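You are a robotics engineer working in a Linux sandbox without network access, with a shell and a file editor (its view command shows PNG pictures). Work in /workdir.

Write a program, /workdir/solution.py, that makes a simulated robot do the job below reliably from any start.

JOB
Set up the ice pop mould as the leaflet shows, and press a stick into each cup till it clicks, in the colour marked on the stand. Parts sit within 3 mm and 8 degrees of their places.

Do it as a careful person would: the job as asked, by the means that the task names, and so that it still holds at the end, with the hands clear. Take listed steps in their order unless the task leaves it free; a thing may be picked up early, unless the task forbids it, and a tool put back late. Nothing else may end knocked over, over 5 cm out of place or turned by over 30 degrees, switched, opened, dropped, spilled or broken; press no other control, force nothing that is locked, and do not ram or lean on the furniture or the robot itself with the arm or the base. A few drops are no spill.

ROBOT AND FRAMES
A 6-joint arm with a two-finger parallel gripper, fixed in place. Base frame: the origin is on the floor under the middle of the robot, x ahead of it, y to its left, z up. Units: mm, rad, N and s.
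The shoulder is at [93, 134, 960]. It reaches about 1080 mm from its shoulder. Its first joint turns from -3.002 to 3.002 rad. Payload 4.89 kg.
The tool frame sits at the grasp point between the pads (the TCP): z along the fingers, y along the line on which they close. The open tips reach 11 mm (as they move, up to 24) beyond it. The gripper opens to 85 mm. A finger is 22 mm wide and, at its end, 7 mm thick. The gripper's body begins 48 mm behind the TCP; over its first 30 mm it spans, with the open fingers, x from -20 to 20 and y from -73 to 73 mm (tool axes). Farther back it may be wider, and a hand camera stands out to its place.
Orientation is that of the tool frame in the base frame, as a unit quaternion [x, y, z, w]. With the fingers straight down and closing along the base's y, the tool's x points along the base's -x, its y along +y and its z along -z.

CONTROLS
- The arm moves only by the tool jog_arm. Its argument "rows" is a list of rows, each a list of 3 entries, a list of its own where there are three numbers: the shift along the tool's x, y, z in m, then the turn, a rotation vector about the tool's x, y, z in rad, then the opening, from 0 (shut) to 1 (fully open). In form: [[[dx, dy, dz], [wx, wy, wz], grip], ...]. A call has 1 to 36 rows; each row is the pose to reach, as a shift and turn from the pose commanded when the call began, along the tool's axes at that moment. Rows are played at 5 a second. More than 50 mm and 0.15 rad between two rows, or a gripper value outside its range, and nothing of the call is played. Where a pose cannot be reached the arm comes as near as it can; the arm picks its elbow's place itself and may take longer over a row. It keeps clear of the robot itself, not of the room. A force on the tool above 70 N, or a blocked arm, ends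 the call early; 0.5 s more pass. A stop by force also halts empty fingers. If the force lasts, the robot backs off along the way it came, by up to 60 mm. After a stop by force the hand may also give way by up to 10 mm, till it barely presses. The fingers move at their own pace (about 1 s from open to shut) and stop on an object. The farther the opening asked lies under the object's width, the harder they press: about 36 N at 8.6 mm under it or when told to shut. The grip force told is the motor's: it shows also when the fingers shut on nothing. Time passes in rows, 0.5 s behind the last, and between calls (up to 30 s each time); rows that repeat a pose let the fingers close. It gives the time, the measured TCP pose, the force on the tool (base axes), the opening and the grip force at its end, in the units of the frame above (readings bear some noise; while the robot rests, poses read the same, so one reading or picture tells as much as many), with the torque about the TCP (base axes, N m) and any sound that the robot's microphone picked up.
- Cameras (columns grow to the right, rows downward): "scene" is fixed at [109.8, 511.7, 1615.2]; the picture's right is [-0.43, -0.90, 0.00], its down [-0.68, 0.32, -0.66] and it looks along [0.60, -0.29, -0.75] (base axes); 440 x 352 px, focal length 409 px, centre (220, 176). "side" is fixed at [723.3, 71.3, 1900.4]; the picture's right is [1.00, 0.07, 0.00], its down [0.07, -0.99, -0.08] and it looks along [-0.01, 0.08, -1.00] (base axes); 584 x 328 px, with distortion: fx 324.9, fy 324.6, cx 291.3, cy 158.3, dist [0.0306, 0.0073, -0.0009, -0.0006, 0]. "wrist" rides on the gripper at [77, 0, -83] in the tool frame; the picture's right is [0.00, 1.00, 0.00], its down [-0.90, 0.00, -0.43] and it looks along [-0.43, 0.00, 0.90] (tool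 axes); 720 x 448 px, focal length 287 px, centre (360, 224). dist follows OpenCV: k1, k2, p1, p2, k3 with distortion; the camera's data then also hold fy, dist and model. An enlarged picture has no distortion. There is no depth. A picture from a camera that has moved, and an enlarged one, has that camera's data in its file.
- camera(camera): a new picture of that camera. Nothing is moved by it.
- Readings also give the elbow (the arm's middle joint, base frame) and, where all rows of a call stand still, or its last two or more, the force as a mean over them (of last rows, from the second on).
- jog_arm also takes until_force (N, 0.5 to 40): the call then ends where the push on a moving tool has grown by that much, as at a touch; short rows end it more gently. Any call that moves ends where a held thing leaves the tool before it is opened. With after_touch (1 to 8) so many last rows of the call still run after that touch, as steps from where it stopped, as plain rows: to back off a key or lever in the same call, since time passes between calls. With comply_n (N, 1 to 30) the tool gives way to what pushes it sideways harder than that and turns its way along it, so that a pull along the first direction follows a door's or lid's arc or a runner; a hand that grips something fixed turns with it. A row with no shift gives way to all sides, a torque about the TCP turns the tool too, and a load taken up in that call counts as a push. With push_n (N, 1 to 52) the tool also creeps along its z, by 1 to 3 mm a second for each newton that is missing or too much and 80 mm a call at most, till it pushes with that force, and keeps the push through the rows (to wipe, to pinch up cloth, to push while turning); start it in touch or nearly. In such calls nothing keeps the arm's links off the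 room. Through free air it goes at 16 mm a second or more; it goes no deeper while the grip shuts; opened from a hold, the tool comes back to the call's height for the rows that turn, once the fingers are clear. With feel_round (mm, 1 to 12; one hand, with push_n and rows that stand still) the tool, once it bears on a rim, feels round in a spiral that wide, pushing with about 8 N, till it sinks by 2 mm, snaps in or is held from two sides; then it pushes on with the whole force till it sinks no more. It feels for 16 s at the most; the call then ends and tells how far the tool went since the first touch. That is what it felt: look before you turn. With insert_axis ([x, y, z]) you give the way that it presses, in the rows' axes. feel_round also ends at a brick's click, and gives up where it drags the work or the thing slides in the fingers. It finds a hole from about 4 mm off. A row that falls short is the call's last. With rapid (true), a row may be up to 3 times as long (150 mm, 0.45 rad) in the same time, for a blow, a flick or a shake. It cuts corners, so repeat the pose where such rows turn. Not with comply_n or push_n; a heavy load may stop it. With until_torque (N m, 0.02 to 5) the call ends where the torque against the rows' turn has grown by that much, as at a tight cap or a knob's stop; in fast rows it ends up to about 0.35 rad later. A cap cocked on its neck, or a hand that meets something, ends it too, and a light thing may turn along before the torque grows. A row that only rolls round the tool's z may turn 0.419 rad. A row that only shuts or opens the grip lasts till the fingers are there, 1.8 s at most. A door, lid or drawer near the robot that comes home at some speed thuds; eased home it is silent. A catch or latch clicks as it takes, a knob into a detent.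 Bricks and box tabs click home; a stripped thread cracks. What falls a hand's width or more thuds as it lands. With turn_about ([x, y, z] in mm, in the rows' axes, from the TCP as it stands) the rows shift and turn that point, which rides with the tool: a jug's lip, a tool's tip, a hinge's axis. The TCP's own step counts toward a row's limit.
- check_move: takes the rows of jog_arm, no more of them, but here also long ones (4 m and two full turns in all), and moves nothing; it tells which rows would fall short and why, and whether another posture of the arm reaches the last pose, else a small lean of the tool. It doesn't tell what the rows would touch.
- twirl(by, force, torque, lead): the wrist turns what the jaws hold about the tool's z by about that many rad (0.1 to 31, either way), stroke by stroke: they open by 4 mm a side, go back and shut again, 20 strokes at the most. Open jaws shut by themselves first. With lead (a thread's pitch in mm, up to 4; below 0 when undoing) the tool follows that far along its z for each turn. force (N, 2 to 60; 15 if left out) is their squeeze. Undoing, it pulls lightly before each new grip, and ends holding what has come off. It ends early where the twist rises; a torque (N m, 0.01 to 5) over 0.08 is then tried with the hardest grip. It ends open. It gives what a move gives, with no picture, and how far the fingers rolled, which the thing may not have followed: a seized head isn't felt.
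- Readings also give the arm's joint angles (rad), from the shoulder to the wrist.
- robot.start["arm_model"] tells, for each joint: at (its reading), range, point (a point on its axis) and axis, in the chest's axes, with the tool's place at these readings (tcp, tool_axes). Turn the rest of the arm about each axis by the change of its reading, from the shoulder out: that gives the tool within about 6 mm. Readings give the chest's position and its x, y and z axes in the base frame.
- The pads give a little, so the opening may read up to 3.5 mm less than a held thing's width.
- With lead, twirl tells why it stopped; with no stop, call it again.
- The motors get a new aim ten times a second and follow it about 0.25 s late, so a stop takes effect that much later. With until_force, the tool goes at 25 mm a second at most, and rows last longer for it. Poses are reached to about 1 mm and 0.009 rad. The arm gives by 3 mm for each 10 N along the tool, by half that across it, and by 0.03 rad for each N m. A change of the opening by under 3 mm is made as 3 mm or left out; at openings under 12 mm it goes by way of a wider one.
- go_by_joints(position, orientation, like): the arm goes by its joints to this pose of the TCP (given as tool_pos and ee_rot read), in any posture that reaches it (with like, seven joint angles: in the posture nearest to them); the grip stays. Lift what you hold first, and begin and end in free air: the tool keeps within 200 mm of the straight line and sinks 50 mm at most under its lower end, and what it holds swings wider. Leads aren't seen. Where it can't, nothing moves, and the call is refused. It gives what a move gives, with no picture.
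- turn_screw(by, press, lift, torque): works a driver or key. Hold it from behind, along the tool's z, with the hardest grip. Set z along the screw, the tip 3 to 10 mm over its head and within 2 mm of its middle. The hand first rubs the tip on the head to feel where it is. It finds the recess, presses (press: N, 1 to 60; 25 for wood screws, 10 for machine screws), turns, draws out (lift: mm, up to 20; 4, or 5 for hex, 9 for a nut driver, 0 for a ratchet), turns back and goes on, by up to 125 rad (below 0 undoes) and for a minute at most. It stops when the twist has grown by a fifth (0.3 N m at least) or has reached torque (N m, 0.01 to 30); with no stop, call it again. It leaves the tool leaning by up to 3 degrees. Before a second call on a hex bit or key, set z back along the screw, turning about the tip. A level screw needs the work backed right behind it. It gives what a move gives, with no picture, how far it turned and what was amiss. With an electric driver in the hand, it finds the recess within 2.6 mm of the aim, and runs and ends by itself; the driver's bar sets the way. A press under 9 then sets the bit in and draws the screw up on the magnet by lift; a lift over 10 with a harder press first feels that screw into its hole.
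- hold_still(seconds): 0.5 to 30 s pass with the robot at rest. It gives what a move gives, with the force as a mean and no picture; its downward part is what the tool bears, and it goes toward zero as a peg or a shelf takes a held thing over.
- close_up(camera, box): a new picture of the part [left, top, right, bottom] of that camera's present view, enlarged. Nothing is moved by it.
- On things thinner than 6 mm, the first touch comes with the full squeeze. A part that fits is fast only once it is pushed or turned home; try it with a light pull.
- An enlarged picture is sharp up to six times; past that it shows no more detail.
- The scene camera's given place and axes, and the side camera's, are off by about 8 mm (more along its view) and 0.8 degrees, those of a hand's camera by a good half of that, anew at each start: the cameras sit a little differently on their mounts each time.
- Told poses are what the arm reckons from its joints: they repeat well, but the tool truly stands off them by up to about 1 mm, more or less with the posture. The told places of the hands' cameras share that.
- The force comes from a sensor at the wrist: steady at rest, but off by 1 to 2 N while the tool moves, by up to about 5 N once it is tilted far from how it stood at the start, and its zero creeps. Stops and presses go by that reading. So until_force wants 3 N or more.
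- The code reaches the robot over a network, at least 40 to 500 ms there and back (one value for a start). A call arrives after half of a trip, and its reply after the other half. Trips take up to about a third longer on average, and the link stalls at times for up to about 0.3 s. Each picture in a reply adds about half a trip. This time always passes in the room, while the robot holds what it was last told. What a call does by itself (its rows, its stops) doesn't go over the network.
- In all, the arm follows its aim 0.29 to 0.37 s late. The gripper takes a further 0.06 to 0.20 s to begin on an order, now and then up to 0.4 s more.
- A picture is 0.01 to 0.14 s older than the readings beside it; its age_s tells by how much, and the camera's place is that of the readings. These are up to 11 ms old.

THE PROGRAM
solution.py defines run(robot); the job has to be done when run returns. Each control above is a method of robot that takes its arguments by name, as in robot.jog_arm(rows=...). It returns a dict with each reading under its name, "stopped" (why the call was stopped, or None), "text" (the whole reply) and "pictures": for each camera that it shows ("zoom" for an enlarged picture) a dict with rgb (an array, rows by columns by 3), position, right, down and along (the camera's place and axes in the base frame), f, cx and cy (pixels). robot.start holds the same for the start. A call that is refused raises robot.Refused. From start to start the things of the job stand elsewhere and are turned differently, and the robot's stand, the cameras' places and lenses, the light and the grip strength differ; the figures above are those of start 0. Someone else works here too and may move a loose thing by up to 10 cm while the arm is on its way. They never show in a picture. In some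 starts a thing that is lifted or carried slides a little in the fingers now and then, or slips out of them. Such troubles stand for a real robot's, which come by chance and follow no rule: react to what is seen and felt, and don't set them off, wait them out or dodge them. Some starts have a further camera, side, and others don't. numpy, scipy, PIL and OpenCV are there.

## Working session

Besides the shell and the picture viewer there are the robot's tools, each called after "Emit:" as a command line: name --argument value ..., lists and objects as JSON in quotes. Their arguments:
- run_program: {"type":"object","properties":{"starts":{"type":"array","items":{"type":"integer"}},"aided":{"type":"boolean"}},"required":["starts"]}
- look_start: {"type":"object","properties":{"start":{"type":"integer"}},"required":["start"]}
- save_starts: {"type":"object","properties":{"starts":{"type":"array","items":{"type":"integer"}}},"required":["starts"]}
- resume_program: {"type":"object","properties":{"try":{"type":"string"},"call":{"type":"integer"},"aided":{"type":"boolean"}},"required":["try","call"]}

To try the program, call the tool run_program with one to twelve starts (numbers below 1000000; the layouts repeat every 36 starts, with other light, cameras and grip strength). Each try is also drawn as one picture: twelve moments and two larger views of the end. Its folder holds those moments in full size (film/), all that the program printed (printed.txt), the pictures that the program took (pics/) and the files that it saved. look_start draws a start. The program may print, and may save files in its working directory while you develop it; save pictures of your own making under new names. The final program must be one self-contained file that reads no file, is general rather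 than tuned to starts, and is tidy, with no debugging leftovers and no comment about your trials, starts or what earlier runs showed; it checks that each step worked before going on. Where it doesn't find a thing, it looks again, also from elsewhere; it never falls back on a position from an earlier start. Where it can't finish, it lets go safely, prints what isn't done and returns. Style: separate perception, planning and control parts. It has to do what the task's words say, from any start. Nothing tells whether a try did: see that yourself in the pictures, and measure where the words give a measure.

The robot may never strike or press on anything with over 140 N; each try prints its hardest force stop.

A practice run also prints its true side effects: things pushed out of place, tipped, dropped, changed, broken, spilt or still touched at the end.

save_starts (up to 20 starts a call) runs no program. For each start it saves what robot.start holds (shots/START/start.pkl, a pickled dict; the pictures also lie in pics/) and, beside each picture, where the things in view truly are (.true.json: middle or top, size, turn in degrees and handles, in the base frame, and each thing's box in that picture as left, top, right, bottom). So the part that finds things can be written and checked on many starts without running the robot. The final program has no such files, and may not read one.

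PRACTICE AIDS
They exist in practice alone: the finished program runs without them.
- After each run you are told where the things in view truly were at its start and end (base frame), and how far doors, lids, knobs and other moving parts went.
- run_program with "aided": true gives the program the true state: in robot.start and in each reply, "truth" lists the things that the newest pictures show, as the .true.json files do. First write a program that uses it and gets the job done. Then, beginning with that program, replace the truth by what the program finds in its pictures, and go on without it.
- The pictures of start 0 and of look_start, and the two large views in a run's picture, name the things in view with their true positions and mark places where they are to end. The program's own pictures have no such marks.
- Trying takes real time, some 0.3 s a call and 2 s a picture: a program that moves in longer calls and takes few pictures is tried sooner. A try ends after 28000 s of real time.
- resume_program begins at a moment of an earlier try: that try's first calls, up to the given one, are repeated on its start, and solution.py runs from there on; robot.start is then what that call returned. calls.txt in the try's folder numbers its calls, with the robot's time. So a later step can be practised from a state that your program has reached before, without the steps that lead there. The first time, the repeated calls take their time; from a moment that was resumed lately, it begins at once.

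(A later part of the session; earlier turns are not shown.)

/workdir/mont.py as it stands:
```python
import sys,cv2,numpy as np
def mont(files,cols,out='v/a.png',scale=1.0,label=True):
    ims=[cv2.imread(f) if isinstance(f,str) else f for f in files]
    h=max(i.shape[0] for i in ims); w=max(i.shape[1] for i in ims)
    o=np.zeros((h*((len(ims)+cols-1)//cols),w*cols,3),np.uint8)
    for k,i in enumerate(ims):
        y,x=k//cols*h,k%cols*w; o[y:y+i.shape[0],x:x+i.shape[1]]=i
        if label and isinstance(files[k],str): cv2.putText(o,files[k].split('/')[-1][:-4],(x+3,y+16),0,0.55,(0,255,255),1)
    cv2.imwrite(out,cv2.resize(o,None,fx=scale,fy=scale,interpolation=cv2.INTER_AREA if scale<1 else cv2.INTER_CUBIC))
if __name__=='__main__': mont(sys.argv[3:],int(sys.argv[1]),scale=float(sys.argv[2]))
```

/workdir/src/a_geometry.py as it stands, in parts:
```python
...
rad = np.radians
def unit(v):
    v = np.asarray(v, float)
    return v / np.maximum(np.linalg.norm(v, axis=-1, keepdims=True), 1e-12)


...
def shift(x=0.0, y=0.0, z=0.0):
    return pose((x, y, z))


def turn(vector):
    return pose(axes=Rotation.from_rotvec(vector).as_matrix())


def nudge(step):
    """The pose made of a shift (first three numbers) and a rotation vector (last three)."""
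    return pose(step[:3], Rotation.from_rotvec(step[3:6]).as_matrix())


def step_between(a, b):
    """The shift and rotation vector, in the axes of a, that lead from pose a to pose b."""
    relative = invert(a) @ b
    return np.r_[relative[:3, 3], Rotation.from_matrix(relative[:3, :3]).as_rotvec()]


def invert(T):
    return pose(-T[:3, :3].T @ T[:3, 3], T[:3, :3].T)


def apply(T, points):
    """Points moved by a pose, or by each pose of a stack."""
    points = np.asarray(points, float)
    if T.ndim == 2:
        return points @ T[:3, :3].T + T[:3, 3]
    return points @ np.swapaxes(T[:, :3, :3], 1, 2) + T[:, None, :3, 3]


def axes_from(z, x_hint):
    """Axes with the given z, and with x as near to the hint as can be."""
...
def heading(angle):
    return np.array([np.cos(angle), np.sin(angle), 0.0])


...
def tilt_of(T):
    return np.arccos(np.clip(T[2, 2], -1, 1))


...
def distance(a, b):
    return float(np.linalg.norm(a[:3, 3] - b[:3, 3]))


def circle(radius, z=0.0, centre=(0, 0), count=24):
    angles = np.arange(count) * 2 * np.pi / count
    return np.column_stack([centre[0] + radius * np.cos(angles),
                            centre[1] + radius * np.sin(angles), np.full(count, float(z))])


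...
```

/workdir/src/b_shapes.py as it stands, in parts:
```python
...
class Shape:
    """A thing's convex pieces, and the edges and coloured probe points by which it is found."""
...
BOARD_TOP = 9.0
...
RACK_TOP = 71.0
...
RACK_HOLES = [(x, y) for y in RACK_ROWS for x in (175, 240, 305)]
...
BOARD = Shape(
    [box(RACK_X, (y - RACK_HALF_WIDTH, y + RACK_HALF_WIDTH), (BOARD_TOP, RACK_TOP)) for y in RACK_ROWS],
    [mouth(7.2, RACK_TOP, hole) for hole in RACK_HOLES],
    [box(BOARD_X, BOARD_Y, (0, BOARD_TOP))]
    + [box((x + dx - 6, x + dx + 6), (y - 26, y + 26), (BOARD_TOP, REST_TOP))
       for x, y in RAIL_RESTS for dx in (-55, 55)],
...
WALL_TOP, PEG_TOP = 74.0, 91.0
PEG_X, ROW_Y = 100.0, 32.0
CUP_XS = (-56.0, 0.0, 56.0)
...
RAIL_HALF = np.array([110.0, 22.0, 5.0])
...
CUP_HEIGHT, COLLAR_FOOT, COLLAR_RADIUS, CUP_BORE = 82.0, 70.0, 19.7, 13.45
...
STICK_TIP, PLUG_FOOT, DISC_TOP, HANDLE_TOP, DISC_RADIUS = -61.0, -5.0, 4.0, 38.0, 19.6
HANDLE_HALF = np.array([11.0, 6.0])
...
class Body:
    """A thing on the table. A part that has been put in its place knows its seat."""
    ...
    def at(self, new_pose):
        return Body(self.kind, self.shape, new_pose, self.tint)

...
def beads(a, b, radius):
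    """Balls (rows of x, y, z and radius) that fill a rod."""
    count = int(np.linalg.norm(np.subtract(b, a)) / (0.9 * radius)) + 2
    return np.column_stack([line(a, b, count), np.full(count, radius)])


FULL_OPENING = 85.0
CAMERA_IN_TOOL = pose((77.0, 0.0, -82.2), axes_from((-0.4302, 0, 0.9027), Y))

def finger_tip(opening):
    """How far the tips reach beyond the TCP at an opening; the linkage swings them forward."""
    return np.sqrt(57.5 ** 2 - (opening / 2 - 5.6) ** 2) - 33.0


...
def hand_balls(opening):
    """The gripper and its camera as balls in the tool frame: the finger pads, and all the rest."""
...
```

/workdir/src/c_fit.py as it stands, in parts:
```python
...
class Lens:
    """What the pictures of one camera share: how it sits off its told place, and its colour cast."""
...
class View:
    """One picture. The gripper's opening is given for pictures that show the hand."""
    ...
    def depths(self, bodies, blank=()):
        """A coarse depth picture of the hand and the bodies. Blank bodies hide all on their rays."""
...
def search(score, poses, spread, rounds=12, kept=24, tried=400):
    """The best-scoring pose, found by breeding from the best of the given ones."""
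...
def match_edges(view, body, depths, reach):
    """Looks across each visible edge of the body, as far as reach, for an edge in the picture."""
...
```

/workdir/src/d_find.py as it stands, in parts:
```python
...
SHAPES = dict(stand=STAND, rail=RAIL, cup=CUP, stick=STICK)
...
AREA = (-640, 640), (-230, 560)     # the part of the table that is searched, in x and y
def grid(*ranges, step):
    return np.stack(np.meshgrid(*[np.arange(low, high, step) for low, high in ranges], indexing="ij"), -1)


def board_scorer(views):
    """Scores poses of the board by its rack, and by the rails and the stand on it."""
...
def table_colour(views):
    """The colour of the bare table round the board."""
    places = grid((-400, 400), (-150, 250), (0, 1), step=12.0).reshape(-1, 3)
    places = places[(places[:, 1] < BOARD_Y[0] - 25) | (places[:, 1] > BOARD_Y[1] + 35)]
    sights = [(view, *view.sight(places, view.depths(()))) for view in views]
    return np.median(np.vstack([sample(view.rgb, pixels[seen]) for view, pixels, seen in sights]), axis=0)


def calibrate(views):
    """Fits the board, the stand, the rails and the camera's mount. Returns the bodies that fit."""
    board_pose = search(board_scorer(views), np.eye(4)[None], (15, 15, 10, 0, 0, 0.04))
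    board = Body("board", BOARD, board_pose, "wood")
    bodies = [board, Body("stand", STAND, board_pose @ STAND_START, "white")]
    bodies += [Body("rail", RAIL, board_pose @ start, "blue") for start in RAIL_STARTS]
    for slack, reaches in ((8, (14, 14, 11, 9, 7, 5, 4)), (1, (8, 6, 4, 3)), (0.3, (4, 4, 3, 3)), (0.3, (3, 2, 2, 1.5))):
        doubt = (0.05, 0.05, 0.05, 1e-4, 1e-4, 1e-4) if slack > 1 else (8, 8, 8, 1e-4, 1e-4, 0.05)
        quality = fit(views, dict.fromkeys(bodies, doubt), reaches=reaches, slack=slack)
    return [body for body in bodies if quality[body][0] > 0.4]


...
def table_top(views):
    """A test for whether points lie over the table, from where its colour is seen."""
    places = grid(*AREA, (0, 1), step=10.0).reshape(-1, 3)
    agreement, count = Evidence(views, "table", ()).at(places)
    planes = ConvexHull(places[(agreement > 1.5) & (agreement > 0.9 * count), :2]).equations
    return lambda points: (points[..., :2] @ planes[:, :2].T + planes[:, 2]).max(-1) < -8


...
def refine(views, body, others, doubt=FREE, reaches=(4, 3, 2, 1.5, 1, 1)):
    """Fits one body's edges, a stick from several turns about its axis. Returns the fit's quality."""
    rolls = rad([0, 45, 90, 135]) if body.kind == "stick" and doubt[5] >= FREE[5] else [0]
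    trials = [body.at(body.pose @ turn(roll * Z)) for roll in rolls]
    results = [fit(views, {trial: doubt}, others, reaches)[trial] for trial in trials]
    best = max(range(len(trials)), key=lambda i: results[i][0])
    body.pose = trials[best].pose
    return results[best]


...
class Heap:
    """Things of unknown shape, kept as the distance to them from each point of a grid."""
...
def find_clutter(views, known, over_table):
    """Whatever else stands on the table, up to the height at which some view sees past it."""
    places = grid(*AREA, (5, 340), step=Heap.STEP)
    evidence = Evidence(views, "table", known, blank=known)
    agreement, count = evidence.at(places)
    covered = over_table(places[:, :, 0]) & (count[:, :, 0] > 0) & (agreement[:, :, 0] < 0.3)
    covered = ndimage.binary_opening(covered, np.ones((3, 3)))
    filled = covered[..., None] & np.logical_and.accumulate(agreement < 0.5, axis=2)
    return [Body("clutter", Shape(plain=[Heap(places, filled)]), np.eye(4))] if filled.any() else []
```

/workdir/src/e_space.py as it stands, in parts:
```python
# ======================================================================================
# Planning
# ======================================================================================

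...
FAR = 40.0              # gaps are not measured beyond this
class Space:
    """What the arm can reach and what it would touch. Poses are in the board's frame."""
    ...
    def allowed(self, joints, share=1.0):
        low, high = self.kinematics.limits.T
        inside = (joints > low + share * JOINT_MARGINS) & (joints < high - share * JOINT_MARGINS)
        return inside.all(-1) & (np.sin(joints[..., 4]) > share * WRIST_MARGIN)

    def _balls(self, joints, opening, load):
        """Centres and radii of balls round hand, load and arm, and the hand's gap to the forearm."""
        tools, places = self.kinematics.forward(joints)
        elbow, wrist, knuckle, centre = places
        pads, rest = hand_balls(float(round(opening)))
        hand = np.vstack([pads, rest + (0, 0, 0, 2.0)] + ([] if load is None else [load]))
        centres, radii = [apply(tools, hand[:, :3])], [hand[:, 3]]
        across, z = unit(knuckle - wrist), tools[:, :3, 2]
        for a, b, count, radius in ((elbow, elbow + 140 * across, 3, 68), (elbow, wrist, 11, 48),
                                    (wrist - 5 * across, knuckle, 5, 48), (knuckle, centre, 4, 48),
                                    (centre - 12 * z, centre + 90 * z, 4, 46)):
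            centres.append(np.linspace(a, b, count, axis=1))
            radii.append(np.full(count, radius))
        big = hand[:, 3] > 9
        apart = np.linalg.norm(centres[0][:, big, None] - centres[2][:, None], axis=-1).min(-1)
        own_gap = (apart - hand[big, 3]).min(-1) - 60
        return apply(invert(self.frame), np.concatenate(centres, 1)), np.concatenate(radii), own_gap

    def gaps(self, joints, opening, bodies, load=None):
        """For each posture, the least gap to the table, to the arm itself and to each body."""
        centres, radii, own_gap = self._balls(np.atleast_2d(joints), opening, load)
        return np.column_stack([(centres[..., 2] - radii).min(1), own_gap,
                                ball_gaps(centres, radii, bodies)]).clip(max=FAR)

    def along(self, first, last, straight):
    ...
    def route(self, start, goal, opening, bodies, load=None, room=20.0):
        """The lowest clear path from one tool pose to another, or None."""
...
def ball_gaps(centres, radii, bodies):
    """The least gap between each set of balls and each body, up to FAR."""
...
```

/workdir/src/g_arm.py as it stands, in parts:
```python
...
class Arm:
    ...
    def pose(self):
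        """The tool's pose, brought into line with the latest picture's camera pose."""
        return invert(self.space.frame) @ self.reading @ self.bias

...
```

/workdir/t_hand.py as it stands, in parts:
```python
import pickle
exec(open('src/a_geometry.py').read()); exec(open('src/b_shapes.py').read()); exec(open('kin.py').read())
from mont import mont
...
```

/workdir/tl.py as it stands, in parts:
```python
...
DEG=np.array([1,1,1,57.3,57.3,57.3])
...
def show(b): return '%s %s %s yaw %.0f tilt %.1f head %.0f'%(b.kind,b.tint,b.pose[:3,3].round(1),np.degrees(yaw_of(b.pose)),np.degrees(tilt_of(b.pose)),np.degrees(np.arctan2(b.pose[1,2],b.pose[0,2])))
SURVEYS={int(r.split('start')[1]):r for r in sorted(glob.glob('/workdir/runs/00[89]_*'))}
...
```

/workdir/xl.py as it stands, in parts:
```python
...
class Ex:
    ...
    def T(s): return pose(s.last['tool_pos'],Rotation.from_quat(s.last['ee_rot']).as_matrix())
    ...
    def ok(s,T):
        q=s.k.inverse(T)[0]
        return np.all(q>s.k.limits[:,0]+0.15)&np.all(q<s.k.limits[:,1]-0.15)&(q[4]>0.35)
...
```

View /workdir/v/a.png

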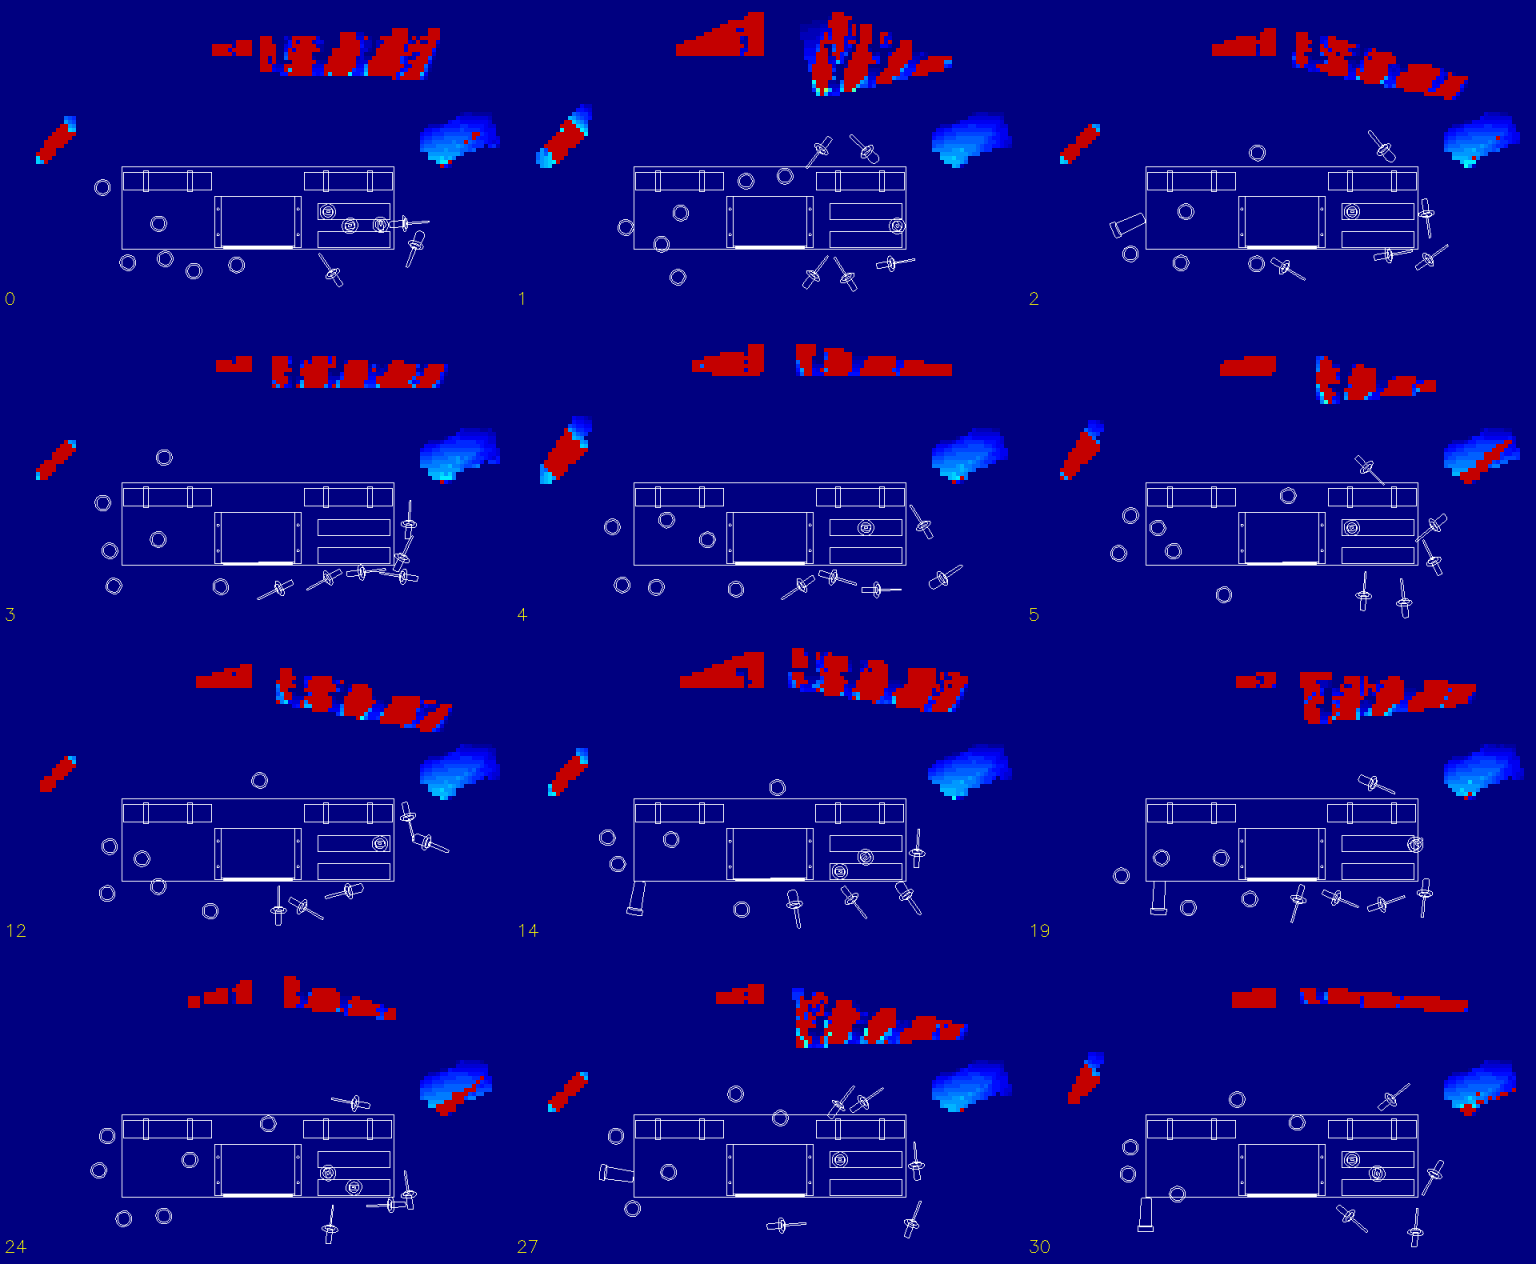

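```bash
cd /workdir && python3 - <<'E'
s=open('src/d_find.py').read()
s=s.replace('''    planes = ConvexHull(places[(agreement > 1.5) & (agreement > 0.9 * count), :2]).equations
''','''    bare = places[(agreement > 0.9) & (agreement > 0.9 * count), :2].astype(np.float32)
    planes = ConvexHull(cv2.boxPoints(cv2.minAreaRect(bare))).equations
''')
s=s.replace('''    covered = ndimage.binary_opening(covered, np.ones((3, 3)))
    filled = covered[..., None] & np.logical_and.accumulate(agreement < 0.5, axis=2)
''','''    patches, count = ndimage.label(ndimage.binary_opening(covered, np.ones((3, 3))))
    levels = places.shape[2]
    heights = np.logical_and.accumulate(agreement < 0.5, axis=2).sum(2) * (patches > 0)
    for patch in (patches == number + 1 for number in range(count)):
        measured = heights[patch][heights[patch] < levels]
        low = len(measured) > 0.6 * patch.sum()
        heights[patch] = np.minimum(heights[patch], np.percentile(measured, 80)) if low else levels
    filled = np.arange(levels) < heights[..., None]
''')
open('src/d_find.py','w').write(s)
E
cat > t_cal.py <<'E'
exec(open('/workdir/tl.py').read())
s=19
L=pickle.load(open(SURVEYS[s]+'/log.pkl','rb')); lens=Lens(); B=L['B']@nudge(np.random.default_rng(s).normal(size=6)*[8,8,6,0,0,0.02]); V=[View(e['pic'],B,lens,85) for e in L['log']]
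lens.gain=TABLE_COLOUR/table_colour(V)
_fit=fit
def fit(views,doubts,**k):
    q=_fit(views,doubts,**k); print(k,step_between(np.eye(4),lens.mount)*DEG,np.array([x[0] for x in q.values()]))
    print('   ',np.array([np.mean(np.concatenate([m.found for b in doubts if (m:=match_edges(v,b,v.depths([]),2)) is not None])) for v in views]), [(B@b.pose)[2,3].round(1) for b in doubts])
    return q
b=calibrate(V)
for i in range(3): fit(V,dict.fromkeys(b,(8,8,8,1e-4,1e-4,.05)),reaches=(3,2,2,1.5),slack=0.3)
E
python3 t_cal.py
```

```text
{'reaches': (14, 14, 11, 9, 7, 5, 4), 'slack': 8} [ 0.42 -1.38  0.47 -0.21  0.2   0.17] [0.77 0.58 0.68 0.8 ]
    [0.66 0.72 0.73 0.79 0.38 0.61 0.76] [np.float64(740.2), np.float64(749.2), np.float64(766.2), np.float64(766.2)]
{'reaches': (8, 6, 4, 3), 'slack': 1} [ 3.46  1.74 -0.54 -0.39  0.32 -0.29] [0.79 0.59 0.85 0.81]
    [0.66 0.72 0.73 0.78 0.41 0.71 0.78] [np.float64(741.0), np.float64(750.0), np.float64(766.9), np.float64(766.8)]
{'reaches': (4, 4, 3, 3), 'slack': 0.3} [ 4.45  3.04 -0.55 -0.36  0.27 -0.32] [0.8  0.59 0.85 0.8 ]
    [0.65 0.72 0.73 0.76 0.43 0.7  0.78] [np.float64(740.4), np.float64(749.8), np.float64(767.0), np.float64(766.2)]
{'reaches': (3, 2, 2, 1.5), 'slack': 0.3} [ 4.93  3.51 -0.12 -0.36  0.28 -0.27] [0.81 0.6  0.86 0.82]
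    [0.66 0.72 0.73 0.78 0.46 0.7  0.78] [np.float64(740.1), np.float64(749.4), np.float64(766.5), np.float64(766.0)]
{'reaches': (3, 2, 2, 1.5), 'slack': 0.3} [ 5.55  4.18  0.62 -0.36  0.28 -0.22] [0.84 0.6  0.86 0.83]
    [0.66 0.72 0.73 0.79 0.73 0.71 0.78] [np.float64(739.5), np.float64(748.8), np.float64(765.9), np.float64(765.5)]
{'reaches': (3, 2, 2, 1.5), 'slack': 0.3} [ 5.79  4.55  0.86 -0.33  0.27 -0.19] [0.9  0.64 0.89 0.9 ]
    [0.66 0.72 0.73 0.79 0.83 0.71 0.78] [np.float64(739.3), np.float64(748.5), np.float64(765.6), np.float64(765.3)]
{'reaches': (3, 2, 2, 1.5), 'slack': 0.3} [ 5.78  4.55  0.86 -0.34  0.28 -0.19] [0.9  0.64 0.89 0.9 ]
    [0.66 0.72 0.73 0.79 0.83 0.71 0.78] [np.float64(739.3), np.float64(748.5), np.float64(765.6), np.float64(765.3)]
```

```bash
cd /workdir && python3 - <<'E'
s=open('src/d_find.py').read()
s=s.replace('''    for slack, reaches in ((8, (14, 14, 11, 9, 7, 5, 4)), (1, (8, 6, 4, 3)), (0.3, (4, 4, 3, 3)), (0.3, (3, 2, 2, 1.5))):
''','''    for view in views:
        seen_at = search(board_scorer([view]), board_pose[None], (6, 6, 0, 0, 0, 0), rounds=5, tried=150)
        view.slack = invert(view.told) @ board_pose @ invert(seen_at) @ view.told
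    for slack, reaches in ((8, (10, 9, 7, 5, 4, 3)), (1, (8, 6, 4, 3)), (0.3, (4, 4, 3, 3)), (0.3, (3, 2, 2, 1.5))):
''')
open('src/d_find.py','w').write(s)
E
python3 t_cal.py | head -8; python3 t_find.py | grep -v label | cut -c1-170
```

```text
{'reaches': (10, 9, 7, 5, 4, 3), 'slack': 8} [ 1.43  0.69  0.19 -0.14  0.14  0.17] [0.9  0.64 0.88 0.89]
    [0.66 0.72 0.73 0.79 0.83 0.69 0.76] [np.float64(740.2), np.float64(749.2), np.float64(766.2), np.float64(766.2)]
{'reaches': (8, 6, 4, 3), 'slack': 1} [ 5.86  4.36  1.04 -0.33  0.27 -0.13] [0.89 0.64 0.89 0.9 ]
    [0.66 0.72 0.73 0.79 0.84 0.71 0.78] [np.float64(739.1), np.float64(748.2), np.float64(765.2), np.float64(765.0)]
{'reaches': (4, 4, 3, 3), 'slack': 0.3} [ 5.78  4.55  0.87 -0.34  0.28 -0.19] [0.9  0.64 0.89 0.9 ]
    [0.66 0.72 0.73 0.79 0.83 0.71 0.78] [np.float64(739.3), np.float64(748.5), np.float64(765.6), np.float64(765.2)]
{'reaches': (3, 2, 2, 1.5), 'slack': 0.3} [ 5.78  4.55  0.87 -0.34  0.28 -0.19] [0.9  0.64 0.89 0.9 ]
    [0.66 0.72 0.73 0.79 0.83 0.71 0.78] [np.float64(739.3), np.float64(748.5), np.float64(765.6), np.float64(765.3)]
== 0 4 frame [-0.23  0.11 -0.45  0.    0.   -0.02] mount [-2.5   0.82 -5.98  0.25 -0.57  0.22] 1.9s
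12 r 0.4/0 | r 0.6/-1 | y 1.4/1 | y 0.4/0 | g 0.9/1 | g 0.3/-0 | w 0.2/0 | w 1.0/0 | w 0.8/0 | w 0.7/0 | w 0.4/0 | w 0.7/0 9.8s
== 1 4 frame [-1.1  -0.57 -1.36  0.    0.   -0.02] mount [ -2.37  -4.45 -11.25   0.54  -0.26  -0.04] 1.8s
12 r 1.3/1 | r 1.7/1 | y 1.2/0 | y 1.7/-0 | g 2.0/1 | g 2.6/-2 | w 1.0/0 | w 1.5/0 | w 1.5/1 | w 1.3/1 | w 1.2/1 | w 1.2/0 8.0s
== 2 4 frame [ 0.6   0.61 -0.58  0.    0.    0.03] mount [-2.84 -1.4  -3.87 -0.17 -0.23  0.24] 1.8s
12 r 1.5/-1 | r 2.1/-2 | y 1.2/1 | y 0.7/0 | g 1.3/0 | g 1.1/0 | w 0.6/0 | w 0.3/0 | w 0.7/0 | w 0.6/-0 | w 0.5/0 | w 0.4/0 10.7s
== 3 4 frame [ 0.23  0.57 -0.25  0.    0.    0.02] mount [-1.99 -1.77 -4.56 -0.27 -0.23 -0.44] 1.9s
12 r 1.4/1 | r 0.8/-0 | y 0.5/-0 | y 0.5/-0 | g 0.9/-1 | g 1.4/0 | w 0.4/0 | w 0.4/0 | w 0.4/1 | w 0.5/0 | w 0.6/0 | w 0.4/0 10.1s
== 4 4 frame [-0.63  0.19 -0.81  0.    0.    0.  ] mount [ 0.83  2.68 -7.23 -0.4  -0.36  0.51] 2.0s
12 r 1.0/1 | r 0.3/1 | y 1.4/-0 | y 0.3/-0 | g 1.0/-0 | g 1.2/-0 | w 1.1/0 | w 0.5/0 | w 1.0/0 | w 0.7/0 | w 0.7/0 | w 1.4/0 9.0s
== 5 4 frame [ 0.56  0.51 -0.32  0.    0.   -0.08] mount [-4.35  2.4   5.52 -0.51  0.35  0.22] 1.8s
12 r 1.1/0 | r 1.4/0 | y 1.4/1 | y 1.0/0 | g 1.6/0 | g 1.3/-0 | w 0.5/0 | w 1.0/0 | w 0.2/1 | w 0.5/0 | w 0.6/0 | w 0.7/0 9.0s
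== 12 4 frame [-0.95  1.08 -0.74  0.    0.    0.01] mount [ 2.74 -0.97 -5.92 -0.32 -0.13 -0.14] 1.9s
12 r 1.7/3 | r 1.9/-0 | y 0.7/0 | y 1.6/-0 | g 2.5/1 | g 2.3/-0 | w 1.7/0 | w 1.7/0 | w 1.7/0 | w 1.3/0 | w 1.2/1 | w 1.5/0 10.4s
== 14 4 frame [-0.34  1.16 -1.45  0.    0.   -0.02] mount [-2.07 -5.07 -6.58 -0.23 -0.3   0.7 ] 2.0s
12 r 0.8/2 | r 0.7/-1 | y 0.6/1 | y 0.5/-0 | g 1.5/-0 | g 0.8/1 | w 0.5/0 | w 0.7/0 | w 0.6/0 | w 0.2/1 | w 0.5/0 | w 0.5/0 11.8s
== 19 4 frame [-1.12  0.45 -0.69  0.    0.   -0.02] mount [ 5.78  4.55  0.87 -0.34  0.28 -0.19] 2.1s
12 r 1.4/-0 | r 1.1/-1 | y 1.1/0 | y 2.0/0 | g 1.4/-1 | g 5.6/20 | w 1.4/0 | w 1.9/0 | w 1.2/0 | w 1.5/0 | w 2.2/0 | w 1.9/0 10.8s
== 24 4 frame [-0.31 -1.01 -0.62  0.    0.   -0.  ] mount [-3.27  0.13  4.57 -0.19 -0.27 -0.09] 2.2s
12 r 1.2/-0 | r 1.5/-1 | y 1.4/1 | y 1.5/-0 | g 1.3/1 | g 1.9/0 | w 1.9/0 | w 1.5/0 | w 1.9/0 | w 2.1/0 | w 2.1/0 | w 1.2/0 12.5s
== 27 4 frame [ 0.09 -0.89 -0.05  0.    0.   -0.01] mount [ 0.14 -2.64 -3.3  -0.09 -0.15  0.1 ] 2.1s
12 r 2.0/0 | r 0.6/-1 | y 2.0/0 | y 1.1/-1 | g 0.9/0 | g 1.1/1 | w 1.1/0 | w 1.2/0 | w 1.4/0 | w 1.3/-0 | w 1.1/0 | w 1.1/0 10.2s
== 30 4 frame [ 0.01  0.28 -0.41  0.    0.    0.02] mount [ 5.56 -0.77  8.93 -0.68 -0.05  0.59] 2.1s
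12 r 0.7/-0 | r 1.1/-0 | y 1.2/0 | y 0.5/0 | g 0.6/1 | g 1.4/0 | w 1.1/0 | w 1.3/0 | w 0.8/0 | w 0.3/0 | w 1.2/0 | w 1.2/0 9.1s
```

```bash
cd /workdir && python3 - <<'E'
s=open('src/d_find.py').read()
s=s.replace('''    trials = [body.at(body.pose @ turn(roll * Z)) for roll in rolls]
''','''    starts = [body.pose]
    if len(rolls) > 1 and rad(6) < tilt_of(body.pose) < rad(45):
        starts.append(pose(apply(body.pose, 15 * Z) - 15 * Z, axes_from(Z, body.pose[:3, 0])))
    trials = [body.at(start @ turn(roll * Z)) for start in starts for roll in rolls]
''')
open('src/d_find.py','w').write(s)
s=open('src/b_shapes.py').read()
s=s.replace('''FULL_OPENING = 85.0
''','''LOAD_BALLS = dict(
    rail=np.vstack([beads((-104, y, 0), (104, y, 0), 8.0)[::2] for y in (-16, 0, 16)]),
    cup=np.vstack([beads((0, 0, 13), (0, 0, 45), 16.0), beads((0, 0, 60), (0, 0, 70), 21.0)]),
    stick=np.vstack([beads((0, 0, -58), (0, 0, -6), 4.5), beads((0, 0, 4), (0, 0, 28), 12.0),
                     np.column_stack([circle(15.5, 2, count=14), np.full(14, 5.0)])]))

FULL_OPENING = 85.0
''')
open('src/b_shapes.py','w').write(s)
s=open('src/e_space.py').read()
s=s.replace('''        centres, radii, own_gap = self._balls(np.atleast_2d(joints), opening, load)
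        return np.column_stack([(centres[..., 2] - radii).min(1), own_gap,
                                ball_gaps(centres, radii, bodies)]).clip(max=FAR)
''','''        openings = np.broadcast_to(np.round(opening), len(joints))
        result = np.empty((len(joints), 2 + len(bodies)))
        for value in np.unique(openings):
            centres, radii, own_gap = self._balls(joints[openings == value], value, load)
            result[openings == value] = np.column_stack([(centres[..., 2] - radii).min(1), own_gap,
                                                         ball_gaps(centres, radii, bodies)])
        return result.clip(max=FAR)
''').replace("hand_balls(float(round(opening)))","hand_balls(float(opening))")
s=s.replace("# Planning\n","# Planning: where the arm can go\n")
open('src/e_space.py','w').write(s)
E
cat > src/f_plan.py <<'E'
# ======================================================================================
# Planning: how to take a part and where to put it
# ======================================================================================

BACK_OFF = 50.0         # the hand comes in, and leaves, along its own axis over this length
PAD_HALF = 11.0
RELEASE_PLAY = 9.0      # the fingers open by this much to let go
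RESTING_TILT = dict(cup=rad(85), stick=rad(107))
PARKING = [(x, y, BOARD_TOP) for y in (10, -25, 45) for x in (-240, -195, -285)] + [
    (-400, 20, 0), (-400, -70, 0), (-260, -115, 0), (-170, -115, 0), (-200, 200, 0), (-90, 200, 0)]


@dataclass
class Grasp:
    tool: np.ndarray
    width: float        # of the part between the pads
    opening: float      # of the fingers on the way in
    cost: float


@dataclass
class Placing:
    part: np.ndarray    # the part's pose when it is let go
    tool: np.ndarray
    cost: float


def slant_of(grip):
    """The angle between the fingers and a held part's downward axis; grip is its pose in the tool."""
    return np.arccos(np.clip(-grip[2, 2], -1, 1))


def twist_of(grip):
    """How far the pads are off lying flat on the faces of a stick's handle."""
    return np.arccos(min(abs(grip[1, 1]), 1))


def holds_on(part):
    """Ways to hold a part: point, closing direction and slant in its frame, width, depth and cost."""
    level = np.arctan2(part.pose[2, 0], -part.pose[2, 1]) if tilt_of(part.pose) > rad(45) else 0.0
    rolls = level + rad(np.arange(0, 360, 15))
    if part.kind == "rail":
        for x, roll, slant in itertools.product((0, -28, 28, -80, 80), rad([90, 270]), rad([0, 10, 20, 30, 40])):
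            yield (x, 0, 0), roll, slant, 2 * RAIL_HALF[1], 8.0, (x / 45) ** 2
    elif part.kind == "cup":
        for roll, slant in itertools.product(rolls, rad(np.arange(0, 150, 10))):
            if slant < rad(75):
                yield (0, 0, 77), roll, slant, 2 * COLLAR_RADIUS, 5.0, 0.0
            if slant > rad(45):
                yield (0, 0, 45), roll, slant, 29.0, 9.0, 0.5
    else:
        for roll, slant in itertools.product(rolls, rad(np.arange(0, 160, 7.5))):
            across = np.abs(heading(roll)[:2])
            twist = np.arctan2(*across)
            for z in (20, 28) if slant < rad(100) else (27,):
                room = z - DISC_TOP - 1.5 - PAD_HALF * np.sin(slant)
                depth = min(room / max(np.cos(slant), 0.01), 14.0)
                cost = 0.8 * np.sin(2 * twist) ** 2 + 0.4 * np.sin(twist) + 0.03 * (z - 20)
                yield (0, 0, z), roll, slant, 2 * (HANDLE_HALF - 1) @ across + 2, depth, cost
            if slant > rad(75):
                yield (0, 0, -30), roll, slant, 2 * np.dot((3.8, 1.6), across), 7.0, 2.0


def grasps_on(part):
    """Grasps from above, each as deep as the surface under the part allows."""
    grasps = []
    for point, roll, slant, width, most, cost in holds_on(part):
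        closing = part.pose[:3, :3] @ heading(roll)
        approach = part.pose[:3, :3] @ (np.sin(slant) * np.cross(Z, heading(roll)) - np.cos(slant) * Z)
        if approach[2] > -0.45 or abs(closing[2]) > 0.8:
            continue
        axes, point = np.column_stack([np.cross(closing, approach), closing, approach]), apply(part.pose, point)
        for play, extra in ((14.0, 0.0), (7.0, 0.8)):
            corner = PAD_HALF * abs(axes[2, 0]) + ((width + play) / 2 + 7.5) * abs(axes[2, 1])
            depths = {min(most, (point[2] - floor - 1.8 - corner) / -approach[2]) for floor in (0, BOARD_TOP)}
            for depth in (depth for depth in depths if depth >= 1):
                tool = pose(point + (depth - finger_tip(width)) * approach, axes)
                grasps += [Grasp(either, width, 2 * round((width + play) / 2), cost + extra + 2 * np.exp(-depth / 3))
                           for either in (tool, tool * (-1, -1, 1, 1))]
    return grasps


def with_ways_out(tools, lift):
    """For each tool pose: itself, backed off along its axis, and lifted straight up."""
    return np.stack([tools, tools @ shift(z=-BACK_OFF), shift(z=lift) @ tools], axis=1)


def posture_costs(space, stages):
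    """The joint angles for sets of tool poses, and what each set costs; inf where out of reach."""
    joints = space.joints(stages.reshape(-1, 4, 4)).reshape(stages.shape[:2] + (6,))
    lean = np.arccos(np.clip(-stages[:, 0, 2, 2], -1, 1))
    costs = (lean / rad(50)) ** 2 + 4 * np.exp(-joints[..., 2].min(1) / 0.25)
    usable = space.allowed(joints).all(1) & (np.ptp(joints[..., 5], axis=1) < 1) & (lean < rad(80))
    return joints, np.where(usable, costs, np.inf)


def clearance_costs(space, joints, opening, width, bodies):
    """What it costs to pass this near to other things, open on the way in and shut on the way up."""
    there, backed, lifted = np.moveaxis(joints, 1, 0)
    least = np.full(len(joints), FAR)
    for postures, openings in ((there, opening), (there, width), ((2 * there + backed) / 3, opening),
                               (backed, opening), ((there + lifted) / 2, width)):
        left = np.flatnonzero(least > 0.8)
        gaps = space.gaps(postures[left], np.broadcast_to(openings, len(joints))[left], bodies)
        over_surface = [body.kind == "board" for body in bodies]
        gaps[:, 0] = np.where(gaps[:, 0] > 0.8, FAR, 0)
        least[left] = np.minimum(least[left], gaps.min(1))
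    return np.where(least > 0.8, 2.5 * np.exp(-(least - 1) / 3.5), np.inf)


def lift_for(part):
    """How far a part has to go straight up to come free."""
    return 70.0 if part.kind == "stick" and tilt_of(part.pose) < rad(45) or part.seat else 40.0


def usable_grasps(space, part, others, suits):
    """The grasps that suit the purpose and that the arm can make, the best first."""
    grasps = [grasp for grasp in grasps_on(part) if np.isfinite(suits(invert(grasp.tool) @ part.pose))]
    if not grasps:
        return []
    joints, costs = posture_costs(space, with_ways_out(np.array([grasp.tool for grasp in grasps]), lift_for(part)))
    left = np.flatnonzero(np.isfinite(costs))
    openings, widths = (np.array([(grasp.opening, 2 * round(grasp.width / 2)) for grasp in grasps])[left]).T
    costs[left] += clearance_costs(space, joints[left], openings, widths, others)
    costs[left] += np.where(space.gaps(joints[left, 0], widths + 4, [part])[:, 2] > 0.3, 0, np.inf)
    for grasp, cost in zip(grasps, costs):
        grasp.cost += cost + suits(invert(grasp.tool) @ part.pose)
    return sorted((grasp for grasp in grasps if np.isfinite(grasp.cost)), key=lambda grasp: grasp.cost)


def turned_about(places, count):
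    return np.array([place @ turn(yaw * Z) for place in places for yaw in np.arange(count) * 2 * np.pi / count])


@dataclass(eq=False)
class Seat:
    """A part's place in the mould."""
    name: str
    kind: str
    place: np.ndarray   # in the stand's frame
    column: int = None
    part: Body = None


class ToSeat:
    """The goal of putting a part in its place in the mould."""

    def __init__(self, seat, stand):
        self.seat, self.anchor = seat, stand
        self.lift = dict(rail=30.0, cup=82.0, stick=74.0)[seat.kind]

    def suits(self, grip):
        """What a grip costs for this goal; inf where it will not do."""
        most = rad(dict(rail=180, cup=65, stick=32)[self.seat.kind])
        if slant_of(grip) > most or self.seat.kind == "stick" and twist_of(grip) > rad(20):
            return np.inf
        return 0.0 if self.seat.kind == "rail" else 2 * (slant_of(grip) / most) ** 2

    def places(self, part, grip, others):
        """Poses at which to let go of the part, and their costs."""
        place = self.anchor.pose @ self.seat.place
        if part.kind != "cup":
            return turned_about([place], 2), np.zeros(2)
        drops = np.array([0.0, 3.0, 6.0, 9.0])
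        return turned_about([place @ shift(z=drop) for drop in drops], 24), np.repeat(drops / 4, 24)


class ToRack:
    """The goal of standing a stick in a free hole of the rack, where it can be taken from above."""
    lift = 72.0

    def __init__(self, board, shoulder, nearer_than=np.inf):
        self.anchor, self.shoulder, self.nearer_than = board, shoulder, nearer_than

    def suits(self, grip):
        return 2 * (slant_of(grip) / rad(65)) ** 2 if slant_of(grip) < rad(77) else np.inf

    def places(self, part, grip, others):
        holes = [self.anchor.pose @ shift(x, y, RACK_TOP - PLUG_FOOT) for x, y in RACK_HOLES]
        holes = turned_about([hole for hole in holes
                              if all(distance(hole, other.pose) > 44 for other in others if other.kind == "stick")], 24)
        if not len(holes):
            return holes, np.zeros(0)
        reach = np.linalg.norm((holes[:, :3, 3] - self.shoulder)[:, :2], axis=1)
        return holes, np.where(reach < self.nearer_than, np.maximum(reach - 850, 0) / 30, np.inf)


class ToParking:
    """The goal of putting a part down on free ground, so that it is easy to take again."""
    lift = 40.0

    def __init__(self, board, shoulder):
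        self.anchor, self.shoulder = board, shoulder

    def suits(self, grip):
        return 0.0

    def places(self, part, grip, others):
        upright = part.kind == "rail" or part.kind == "cup" and slant_of(grip) < rad(65)
        rest = np.eye(4)
        if not upright:
            rests = np.array([turn(RESTING_TILT[part.kind] * Y) @ turn(roll * Z) for roll in rad(np.arange(0, 360, 5))])
            rest = rests[np.argmin((rests @ invert(grip))[:, 2, 2])]
        rest = shift(z=-apply(rest, part.shape.corners)[:, 2].min()) @ rest
        poses = turned_about([self.anchor.pose @ shift(*spot) for spot in PARKING], 12) @ rest
        balls = LOAD_BALLS[part.kind]
        room = ball_gaps(apply(poses, balls[:, :3]), balls[:, 3], [body for body in others if body is not self.anchor])
        costs = np.where(room.min(1) > 20, (FAR - room.min(1)) / 8, np.inf) + np.repeat(np.arange(len(PARKING)) / 6, 12)
        if not upright:
            to_robot = unit((self.shoulder - poses[:, :3, 3])[:, :2])
            off = np.arccos(np.clip(np.sum(to_robot * unit(poses[:, :2, 2]), 1), -1, 1))
            costs += ((off - rad(35)) / rad(40)) ** 2
        return poses, costs


def plan_placing(space, part, grip, width, goal, others):
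    """The best way to let go of a held part at its goal, or None."""
    poses, costs = goal.places(part, grip, others)
    if not len(poses):
        return None
    tools = poses @ invert(grip)
    joints, posture = posture_costs(space, with_ways_out(tools, goal.lift))
    costs = costs + posture
    order = np.argsort(costs)[:np.isfinite(costs).sum()]
    best = None
    for batch in np.split(order, range(24, len(order), 24)):
        if not len(batch) or best and best.cost <= costs[batch[0]]:
            break
        totals = costs[batch] + clearance_costs(space, joints[batch], width + RELEASE_PLAY, width, others)
        if totals.min() < (best.cost if best else np.inf):
            best = Placing(poses[batch[np.argmin(totals)]], tools[batch[np.argmin(totals)]], totals.min())
    return best


@dataclass
class Move:
    part: Body
    goal: object
    grasp: Grasp
    placing: Placing

    @property
    def cost(self):
        return self.grasp.cost + self.placing.cost


def plan_move(space, part, goal, others):
    """The best grasp with which a part can be brought to a goal, or None."""
    moves, tried = [], []
    for grasp in usable_grasps(space, part, others, goal.suits):
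        grip = invert(grasp.tool) @ part.pose
        if any(np.abs(grip - other)[:3, :3].max() < 0.05 and distance(grip, other) < 3 for other in tried):
            continue
        tried.append(grip)
        placing = plan_placing(space, part, grip, grasp.width, goal, others)
        if placing:
            moves.append(Move(part, goal, grasp, placing))
        if len(moves) >= 6 or len(tried) >= 60:
            break
    return min(moves, key=lambda move: move.cost, default=None)


def plan_step(space, part, seat, board, stand, others):
    """The move that best brings a part nearer to its seat, and the likely cost of all that is left."""
    goals = [(ToSeat(seat, stand), 0.0)]
    if part.kind == "stick":
        standing = tilt_of(part.pose) < rad(45)
        reach = np.linalg.norm((part.pose[:3, 3] - space.shoulder)[:2])
        goals.append((ToRack(board, space.shoulder, reach + 30 if standing else np.inf), 6.0))
    goals.append((ToParking(board, space.shoulder), 12.0 if part.kind == "stick" else 8.0))
    best, least = None, np.inf
    for goal, rest in goals:
        move = plan_move(space, part, goal, others) if rest + 1.5 < least else None
        if move and move.cost + rest < least:
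            best, least = move, move.cost + rest
    return best, least


def leaflet_steps():
    """The seats of the mould, step by step as the leaflet lists them."""
    rows = ("back", ROW_Y), ("front", -ROW_Y)
    rail_top = WALL_TOP + 2 * RAIL_HALF[2]
    steps = [[Seat(f"{row} rail", "rail", shift(0, y, rail_top - RAIL_HALF[2])) for row, y in rows]]
    for kind, z in (("cup", rail_top - COLLAR_FOOT), ("stick", rail_top - COLLAR_FOOT + CUP_HEIGHT)):
        steps += [[Seat(f"{row} {side} {kind}", kind, shift(x, y, z), column)
                   for column, (side, x) in enumerate(zip(("left", "middle", "right"), CUP_XS))] for row, y in rows]
    return steps


E
cat > t_plan.py <<'E'
exec(open('/workdir/tl.py').read())
def load(s):
    B,filled,bs=pickle.load(open(f'v/found{s}.pkl','rb')); S=pickle.load(open(f'shots/{s}/start.pkl','rb'))
    sp=Space(S); sp.frame=B
    bodies=[Body(k,dict(SHAPES,board=BOARD)[k],P,t) for k,t,P in bs if k!='label']
    bodies.append(Body('clutter',Shape(plain=[Heap(grid(*AREA,(5,340),step=10.),filled)]),np.eye(4)))
    return sp,bodies
def sim(s):
    sp,bodies=load(s); board,stand=bodies[:2]; t0=time.time(); out=[]; tool=invert(sp.frame)@pose([560,14,1065],np.diag([-1,1,-1]))
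    for step in leaflet_steps():
        for seat in step:
            for n in range(5):
                c=[b for b in bodies if b.kind==seat.kind and not b.seat and (b.kind!='stick' or b.tint==STICK_TINTS[seat.column])]
                if seat.kind=='cup': c=sorted(c,key=lambda b:(tilt_of(b.pose)>1,np.linalg.norm(b.pose[:2,3])))[:2]
                r=[plan_step(sp,b,seat,board,stand,[o for o in bodies if o is not b]) for b in c]
                m,cost=min(r,key=lambda x:x[1])
                if m is None: out.append('FAIL %s %s'%(seat.name,[show(b) for b in c])); break
                others=[o for o in bodies if o is not m.part]; grip=invert(m.grasp.tool)@m.part.pose
                ld=LOAD_BALLS[m.part.kind].copy(); ld[:,:3]=apply(grip,ld[:,:3])
                r1=sp.route(tool,m.grasp.tool@shift(z=-BACK_OFF),m.grasp.opening,bodies)
                r2=sp.route(shift(z=lift_for(m.part))@m.grasp.tool,shift(z=m.goal.lift)@m.placing.tool,m.grasp.width,others,ld)
                tool=m.placing.tool@shift(z=-BACK_OFF)
                lean=lambda T:np.degrees(np.arccos(-T[2,2]))
                out.append('%s%s>%s %.1f+%.1f s%.0f l%.0f/%.0f%s%s%s'%(m.part.kind[0],m.part.tint[0],type(m.goal).__name__[2],m.grasp.cost,m.placing.cost,np.degrees(slant_of(grip)),lean(m.grasp.tool),lean(m.placing.tool),' stem' if m.grasp.width<9 else '',' NOROUTE1' if r1 is None else '',' NOROUTE2' if r2 is None else ''))
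                m.part.pose=m.placing.part
                if isinstance(m.goal,ToSeat): m.part.pose=stand.pose@seat.place; m.part.seat=seat; break
    print('==',s,len(out),'%.0fs'%(time.time()-t0)); print('   '+' | '.join(o for o in out if '-a' in sys.argv or 'NO' in o or not ('>S' in o and ' s0 ' in o)),flush=True)
if __name__=='__main__':
  for s in [int(a) for a in sys.argv[1:] if a[0]!='-'] or sorted(int(f[7:-4]) for f in glob.glob('v/found*.pkl')): sim(s)
E
python3 t_find.py 19 | tail -1; python3 t_plan.py 0 -a
```

```text
12 r 1.4/-0 | r 1.1/-1 | y 1.1/0 | y 2.0/0 | g 1.4/-1 | g 1.4/2 | w 1.4/0 | w 1.9/0 | w 1.2/0 | w 1.5/0 | w 2.2/0 | w 1.9/0 9.3s
== 0 17 23s
   rb>S 0.4+0.0 s0 l0/0 | FAIL front rail ['rail blue [225.1 101.7  26. ] yaw -0 tilt 0.0 head -4'] | cw>S 0.4+1.6 s0 l0/0 | cw>S 0.4+1.6 s0 l0/0 | cw>S 0.4+1.6 s0 l0/0 | cw>S 0.4+0.1 s0 l0/0 | cw>S 0.4+0.2 s0 l0/0 | cw>S 0.4+0.2 s0 l0/0 | FAIL back left stick ['stick red [393.8 -59.3  19.3] yaw -24 tilt 110.4 head 68', 'stick red [367.3  -3.8  19.3] yaw 67 tilt 84.8 head -176'] | sy>S 0.4+0.1 s0 l1/0 | sg>S 0.9+0.2 s15 l15/15 | FAIL front left stick ['stick red [393.8 -59.3  19.3] yaw -24 tilt 110.4 head 68', 'stick red [367.3  -3.8  19.3] yaw 67 tilt 84.8 head -176'] | sy>P 0.8+1.5 s113 l5/6 | sy>R 4.7+1.5 s60 l47/60 NOROUTE1 | sy>S 0.3+0.1 s0 l0/0 | sg>R 1.6+0.4 s30 l30/30 NOROUTE2 | sg>S 0.3+0.1 s0 l0/0
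```

```bash
cd /workdir && cat > t_dbg.py <<'E'
exec(open('/workdir/t_plan.py').read().split("if __name__")[0])
sp,bodies=load(0); print(sp.shoulder)
def why(part,n=12):
    others=[o for o in bodies if o is not part]; G=grasps_on(part); T=np.array([g.tool for g in G])
    J,c=posture_costs(sp,with_ways_out(T,lift_for(part))); ok=np.flatnonzero(np.isfinite(c)); print(show(part),len(G),len(ok))
    if not len(ok): return
    g=sp.gaps(J[ok,0],np.array([G[i].opening for i in ok]),others); own=sp.gaps(J[ok,0],np.array([G[i].width+4 for i in ok]),[part])[:,2]
    names=['table','self']+[o.kind for o in others]
    for k in np.argsort(-np.minimum(g.min(1),own+1))[:n]:
        i=ok[k]; print('  lean %.0f slant %.0f w %.0f op %.0f'%(np.degrees(np.arccos(-T[i,2,2])),np.degrees(slant_of(invert(T[i])@part.pose)),G[i].width,G[i].opening),J[i,0],'own %.1f'%own[k],[(names[j],round(float(g[k,j]),1)) for j in np.argsort(g[k])[:3]])
for b in bodies:
    if b.kind=='rail' and b.pose[0,3]>0 or b.tint=='red': why(b,8)
E
python3 t_dbg.py
```

```text
[-316.92 -647.63  220.45]
rail blue [225.1 101.7  26. ] yaw -0 tilt 0.0 head -4 200 92
  lean 20 slant 20 w 44 op 52 [0.16 1.09 0.94 2.23 1.85 0.92] own 2.0 [('stand', -1.5), ('board', 4.1), ('stick', 15.9)]
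  lean 20 slant 20 w 44 op 52 [ 0.16  1.09  0.94  2.23  1.85 -2.22] own 2.0 [('stand', -1.5), ('board', 4.1), ('stick', 15.9)]
  lean 20 slant 20 w 44 op 58 [0.16 1.09 0.94 2.23 1.85 0.92] own 2.0 [('stand', -1.7), ('board', 3.7), ('stick', 14.9)]
  lean 20 slant 20 w 44 op 58 [ 0.16  1.09  0.94  2.23  1.85 -2.22] own 2.0 [('stand', -1.7), ('board', 3.7), ('stick', 14.9)]
  lean 10 slant 10 w 44 op 52 [0.12 1.12 0.82 2.04 1.71 0.9 ] own 2.0 [('board', -2.7), ('stand', 8.3), ('stick', 9.9)]
  lean 10 slant 10 w 44 op 52 [ 0.12  1.12  0.82  2.04  1.71 -2.24] own 2.0 [('board', -2.7), ('stand', 8.3), ('stick', 9.9)]
  lean 10 slant 10 w 44 op 58 [0.12 1.12 0.82 2.04 1.71 0.9 ] own 2.0 [('board', -3.9), ('stand', 7.1), ('stick', 8.2)]
  lean 10 slant 10 w 44 op 58 [ 0.12  1.12  0.82  2.04  1.71 -2.24] own 2.0 [('board', -3.9), ('stand', 7.1), ('stick', 8.2)]
stick red [393.8 -59.3  19.3] yaw -24 tilt 110.4 head 68 450 260
  lean 35 slant 135 w 8 op 22 [-0.26  1.02  1.27  2.9   1.57  2.19] own 2.0 [('clutter', -9.5), ('board', 11.8), ('table', 13.1)]
  lean 35 slant 135 w 8 op 16 [-0.26  1.02  1.27  2.9   1.57  2.19] own 2.0 [('clutter', -9.5), ('board', 12.4), ('table', 14.3)]
  lean 42 slant 120 w 7 op 22 [-0.15  1.09  1.18  2.89  1.97 -1.03] own 1.9 [('clutter', -10.8), ('board', -0.6), ('stick', 3.6)]
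  lean 42 slant 120 w 7 op 14 [-0.15  1.09  1.18  2.89  1.97 -1.03] own 1.9 [('clutter', -10.8), ('board', -0.4), ('stick', 3.6)]
  lean 44 slant 135 w 7 op 22 [-0.22  1.06  1.32  3.15  1.69  2.02] own 1.9 [('clutter', -11.4), ('stick', 1.7), ('table', 12.0)]
  lean 44 slant 135 w 7 op 22 [-0.22  1.06  1.32  3.15  1.69  2.02] own 1.9 [('clutter', -11.9), ('stick', 1.0), ('table', 11.5)]
  lean 44 slant 135 w 7 op 14 [-0.22  1.06  1.32  3.15  1.69  2.02] own 1.9 [('clutter', -11.9), ('stick', 1.0), ('table', 13.9)]
  lean 31 slant 128 w 8 op 16 [-0.22  1.03  1.19  2.75  1.7   2.22] own 2.0 [('clutter', -11.9), ('board', 6.9), ('stick', 12.8)]
stick red [367.3  -3.8  19.3] yaw 67 tilt 84.8 head -176 1008 478
  lean 34 slant 68 w 23 op 36 [-0.24  1.07  1.14  2.74  1.29  0.67] own 2.6 [('board', -20.2), ('clutter', -19.8), ('stick', -9.2)]
  lean 34 slant 68 w 23 op 36 [-0.24  1.07  1.14  2.74  1.29 -2.47] own 2.6 [('board', -20.2), ('clutter', -19.8), ('stick', -9.2)]
  lean 34 slant 68 w 23 op 30 [-0.24  1.08  1.13  2.74  1.29 -2.47] own 2.9 [('clutter', -20.4), ('board', -19.6), ('stick', -11.3)]
  lean 34 slant 68 w 23 op 30 [-0.24  1.08  1.13  2.74  1.29  0.67] own 2.9 [('clutter', -20.4), ('board', -19.6), ('stick', -11.3)]
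  lean 23 slant 68 w 14 op 20 [-0.06  1.34  0.41  1.85  1.95 -2.58] own 2.0 [('stick', -21.2), ('board', -20.5), ('clutter', 3.9)]
  lean 23 slant 68 w 14 op 28 [-0.06  1.34  0.41  1.85  1.95 -2.58] own 2.0 [('stick', -21.2), ('board', -20.9), ('table', 3.4)]
  lean 23 slant 68 w 14 op 20 [-0.06  1.33  0.41  1.84  1.95 -2.57] own 2.1 [('board', -21.2), ('stick', -14.8), ('clutter', 6.5)]
  lean 23 slant 68 w 14 op 20 [-0.06  1.33  0.41  1.84  1.95  0.57] own 2.1 [('board', -21.2), ('stick', -19.1), ('stick', -14.8)]
```

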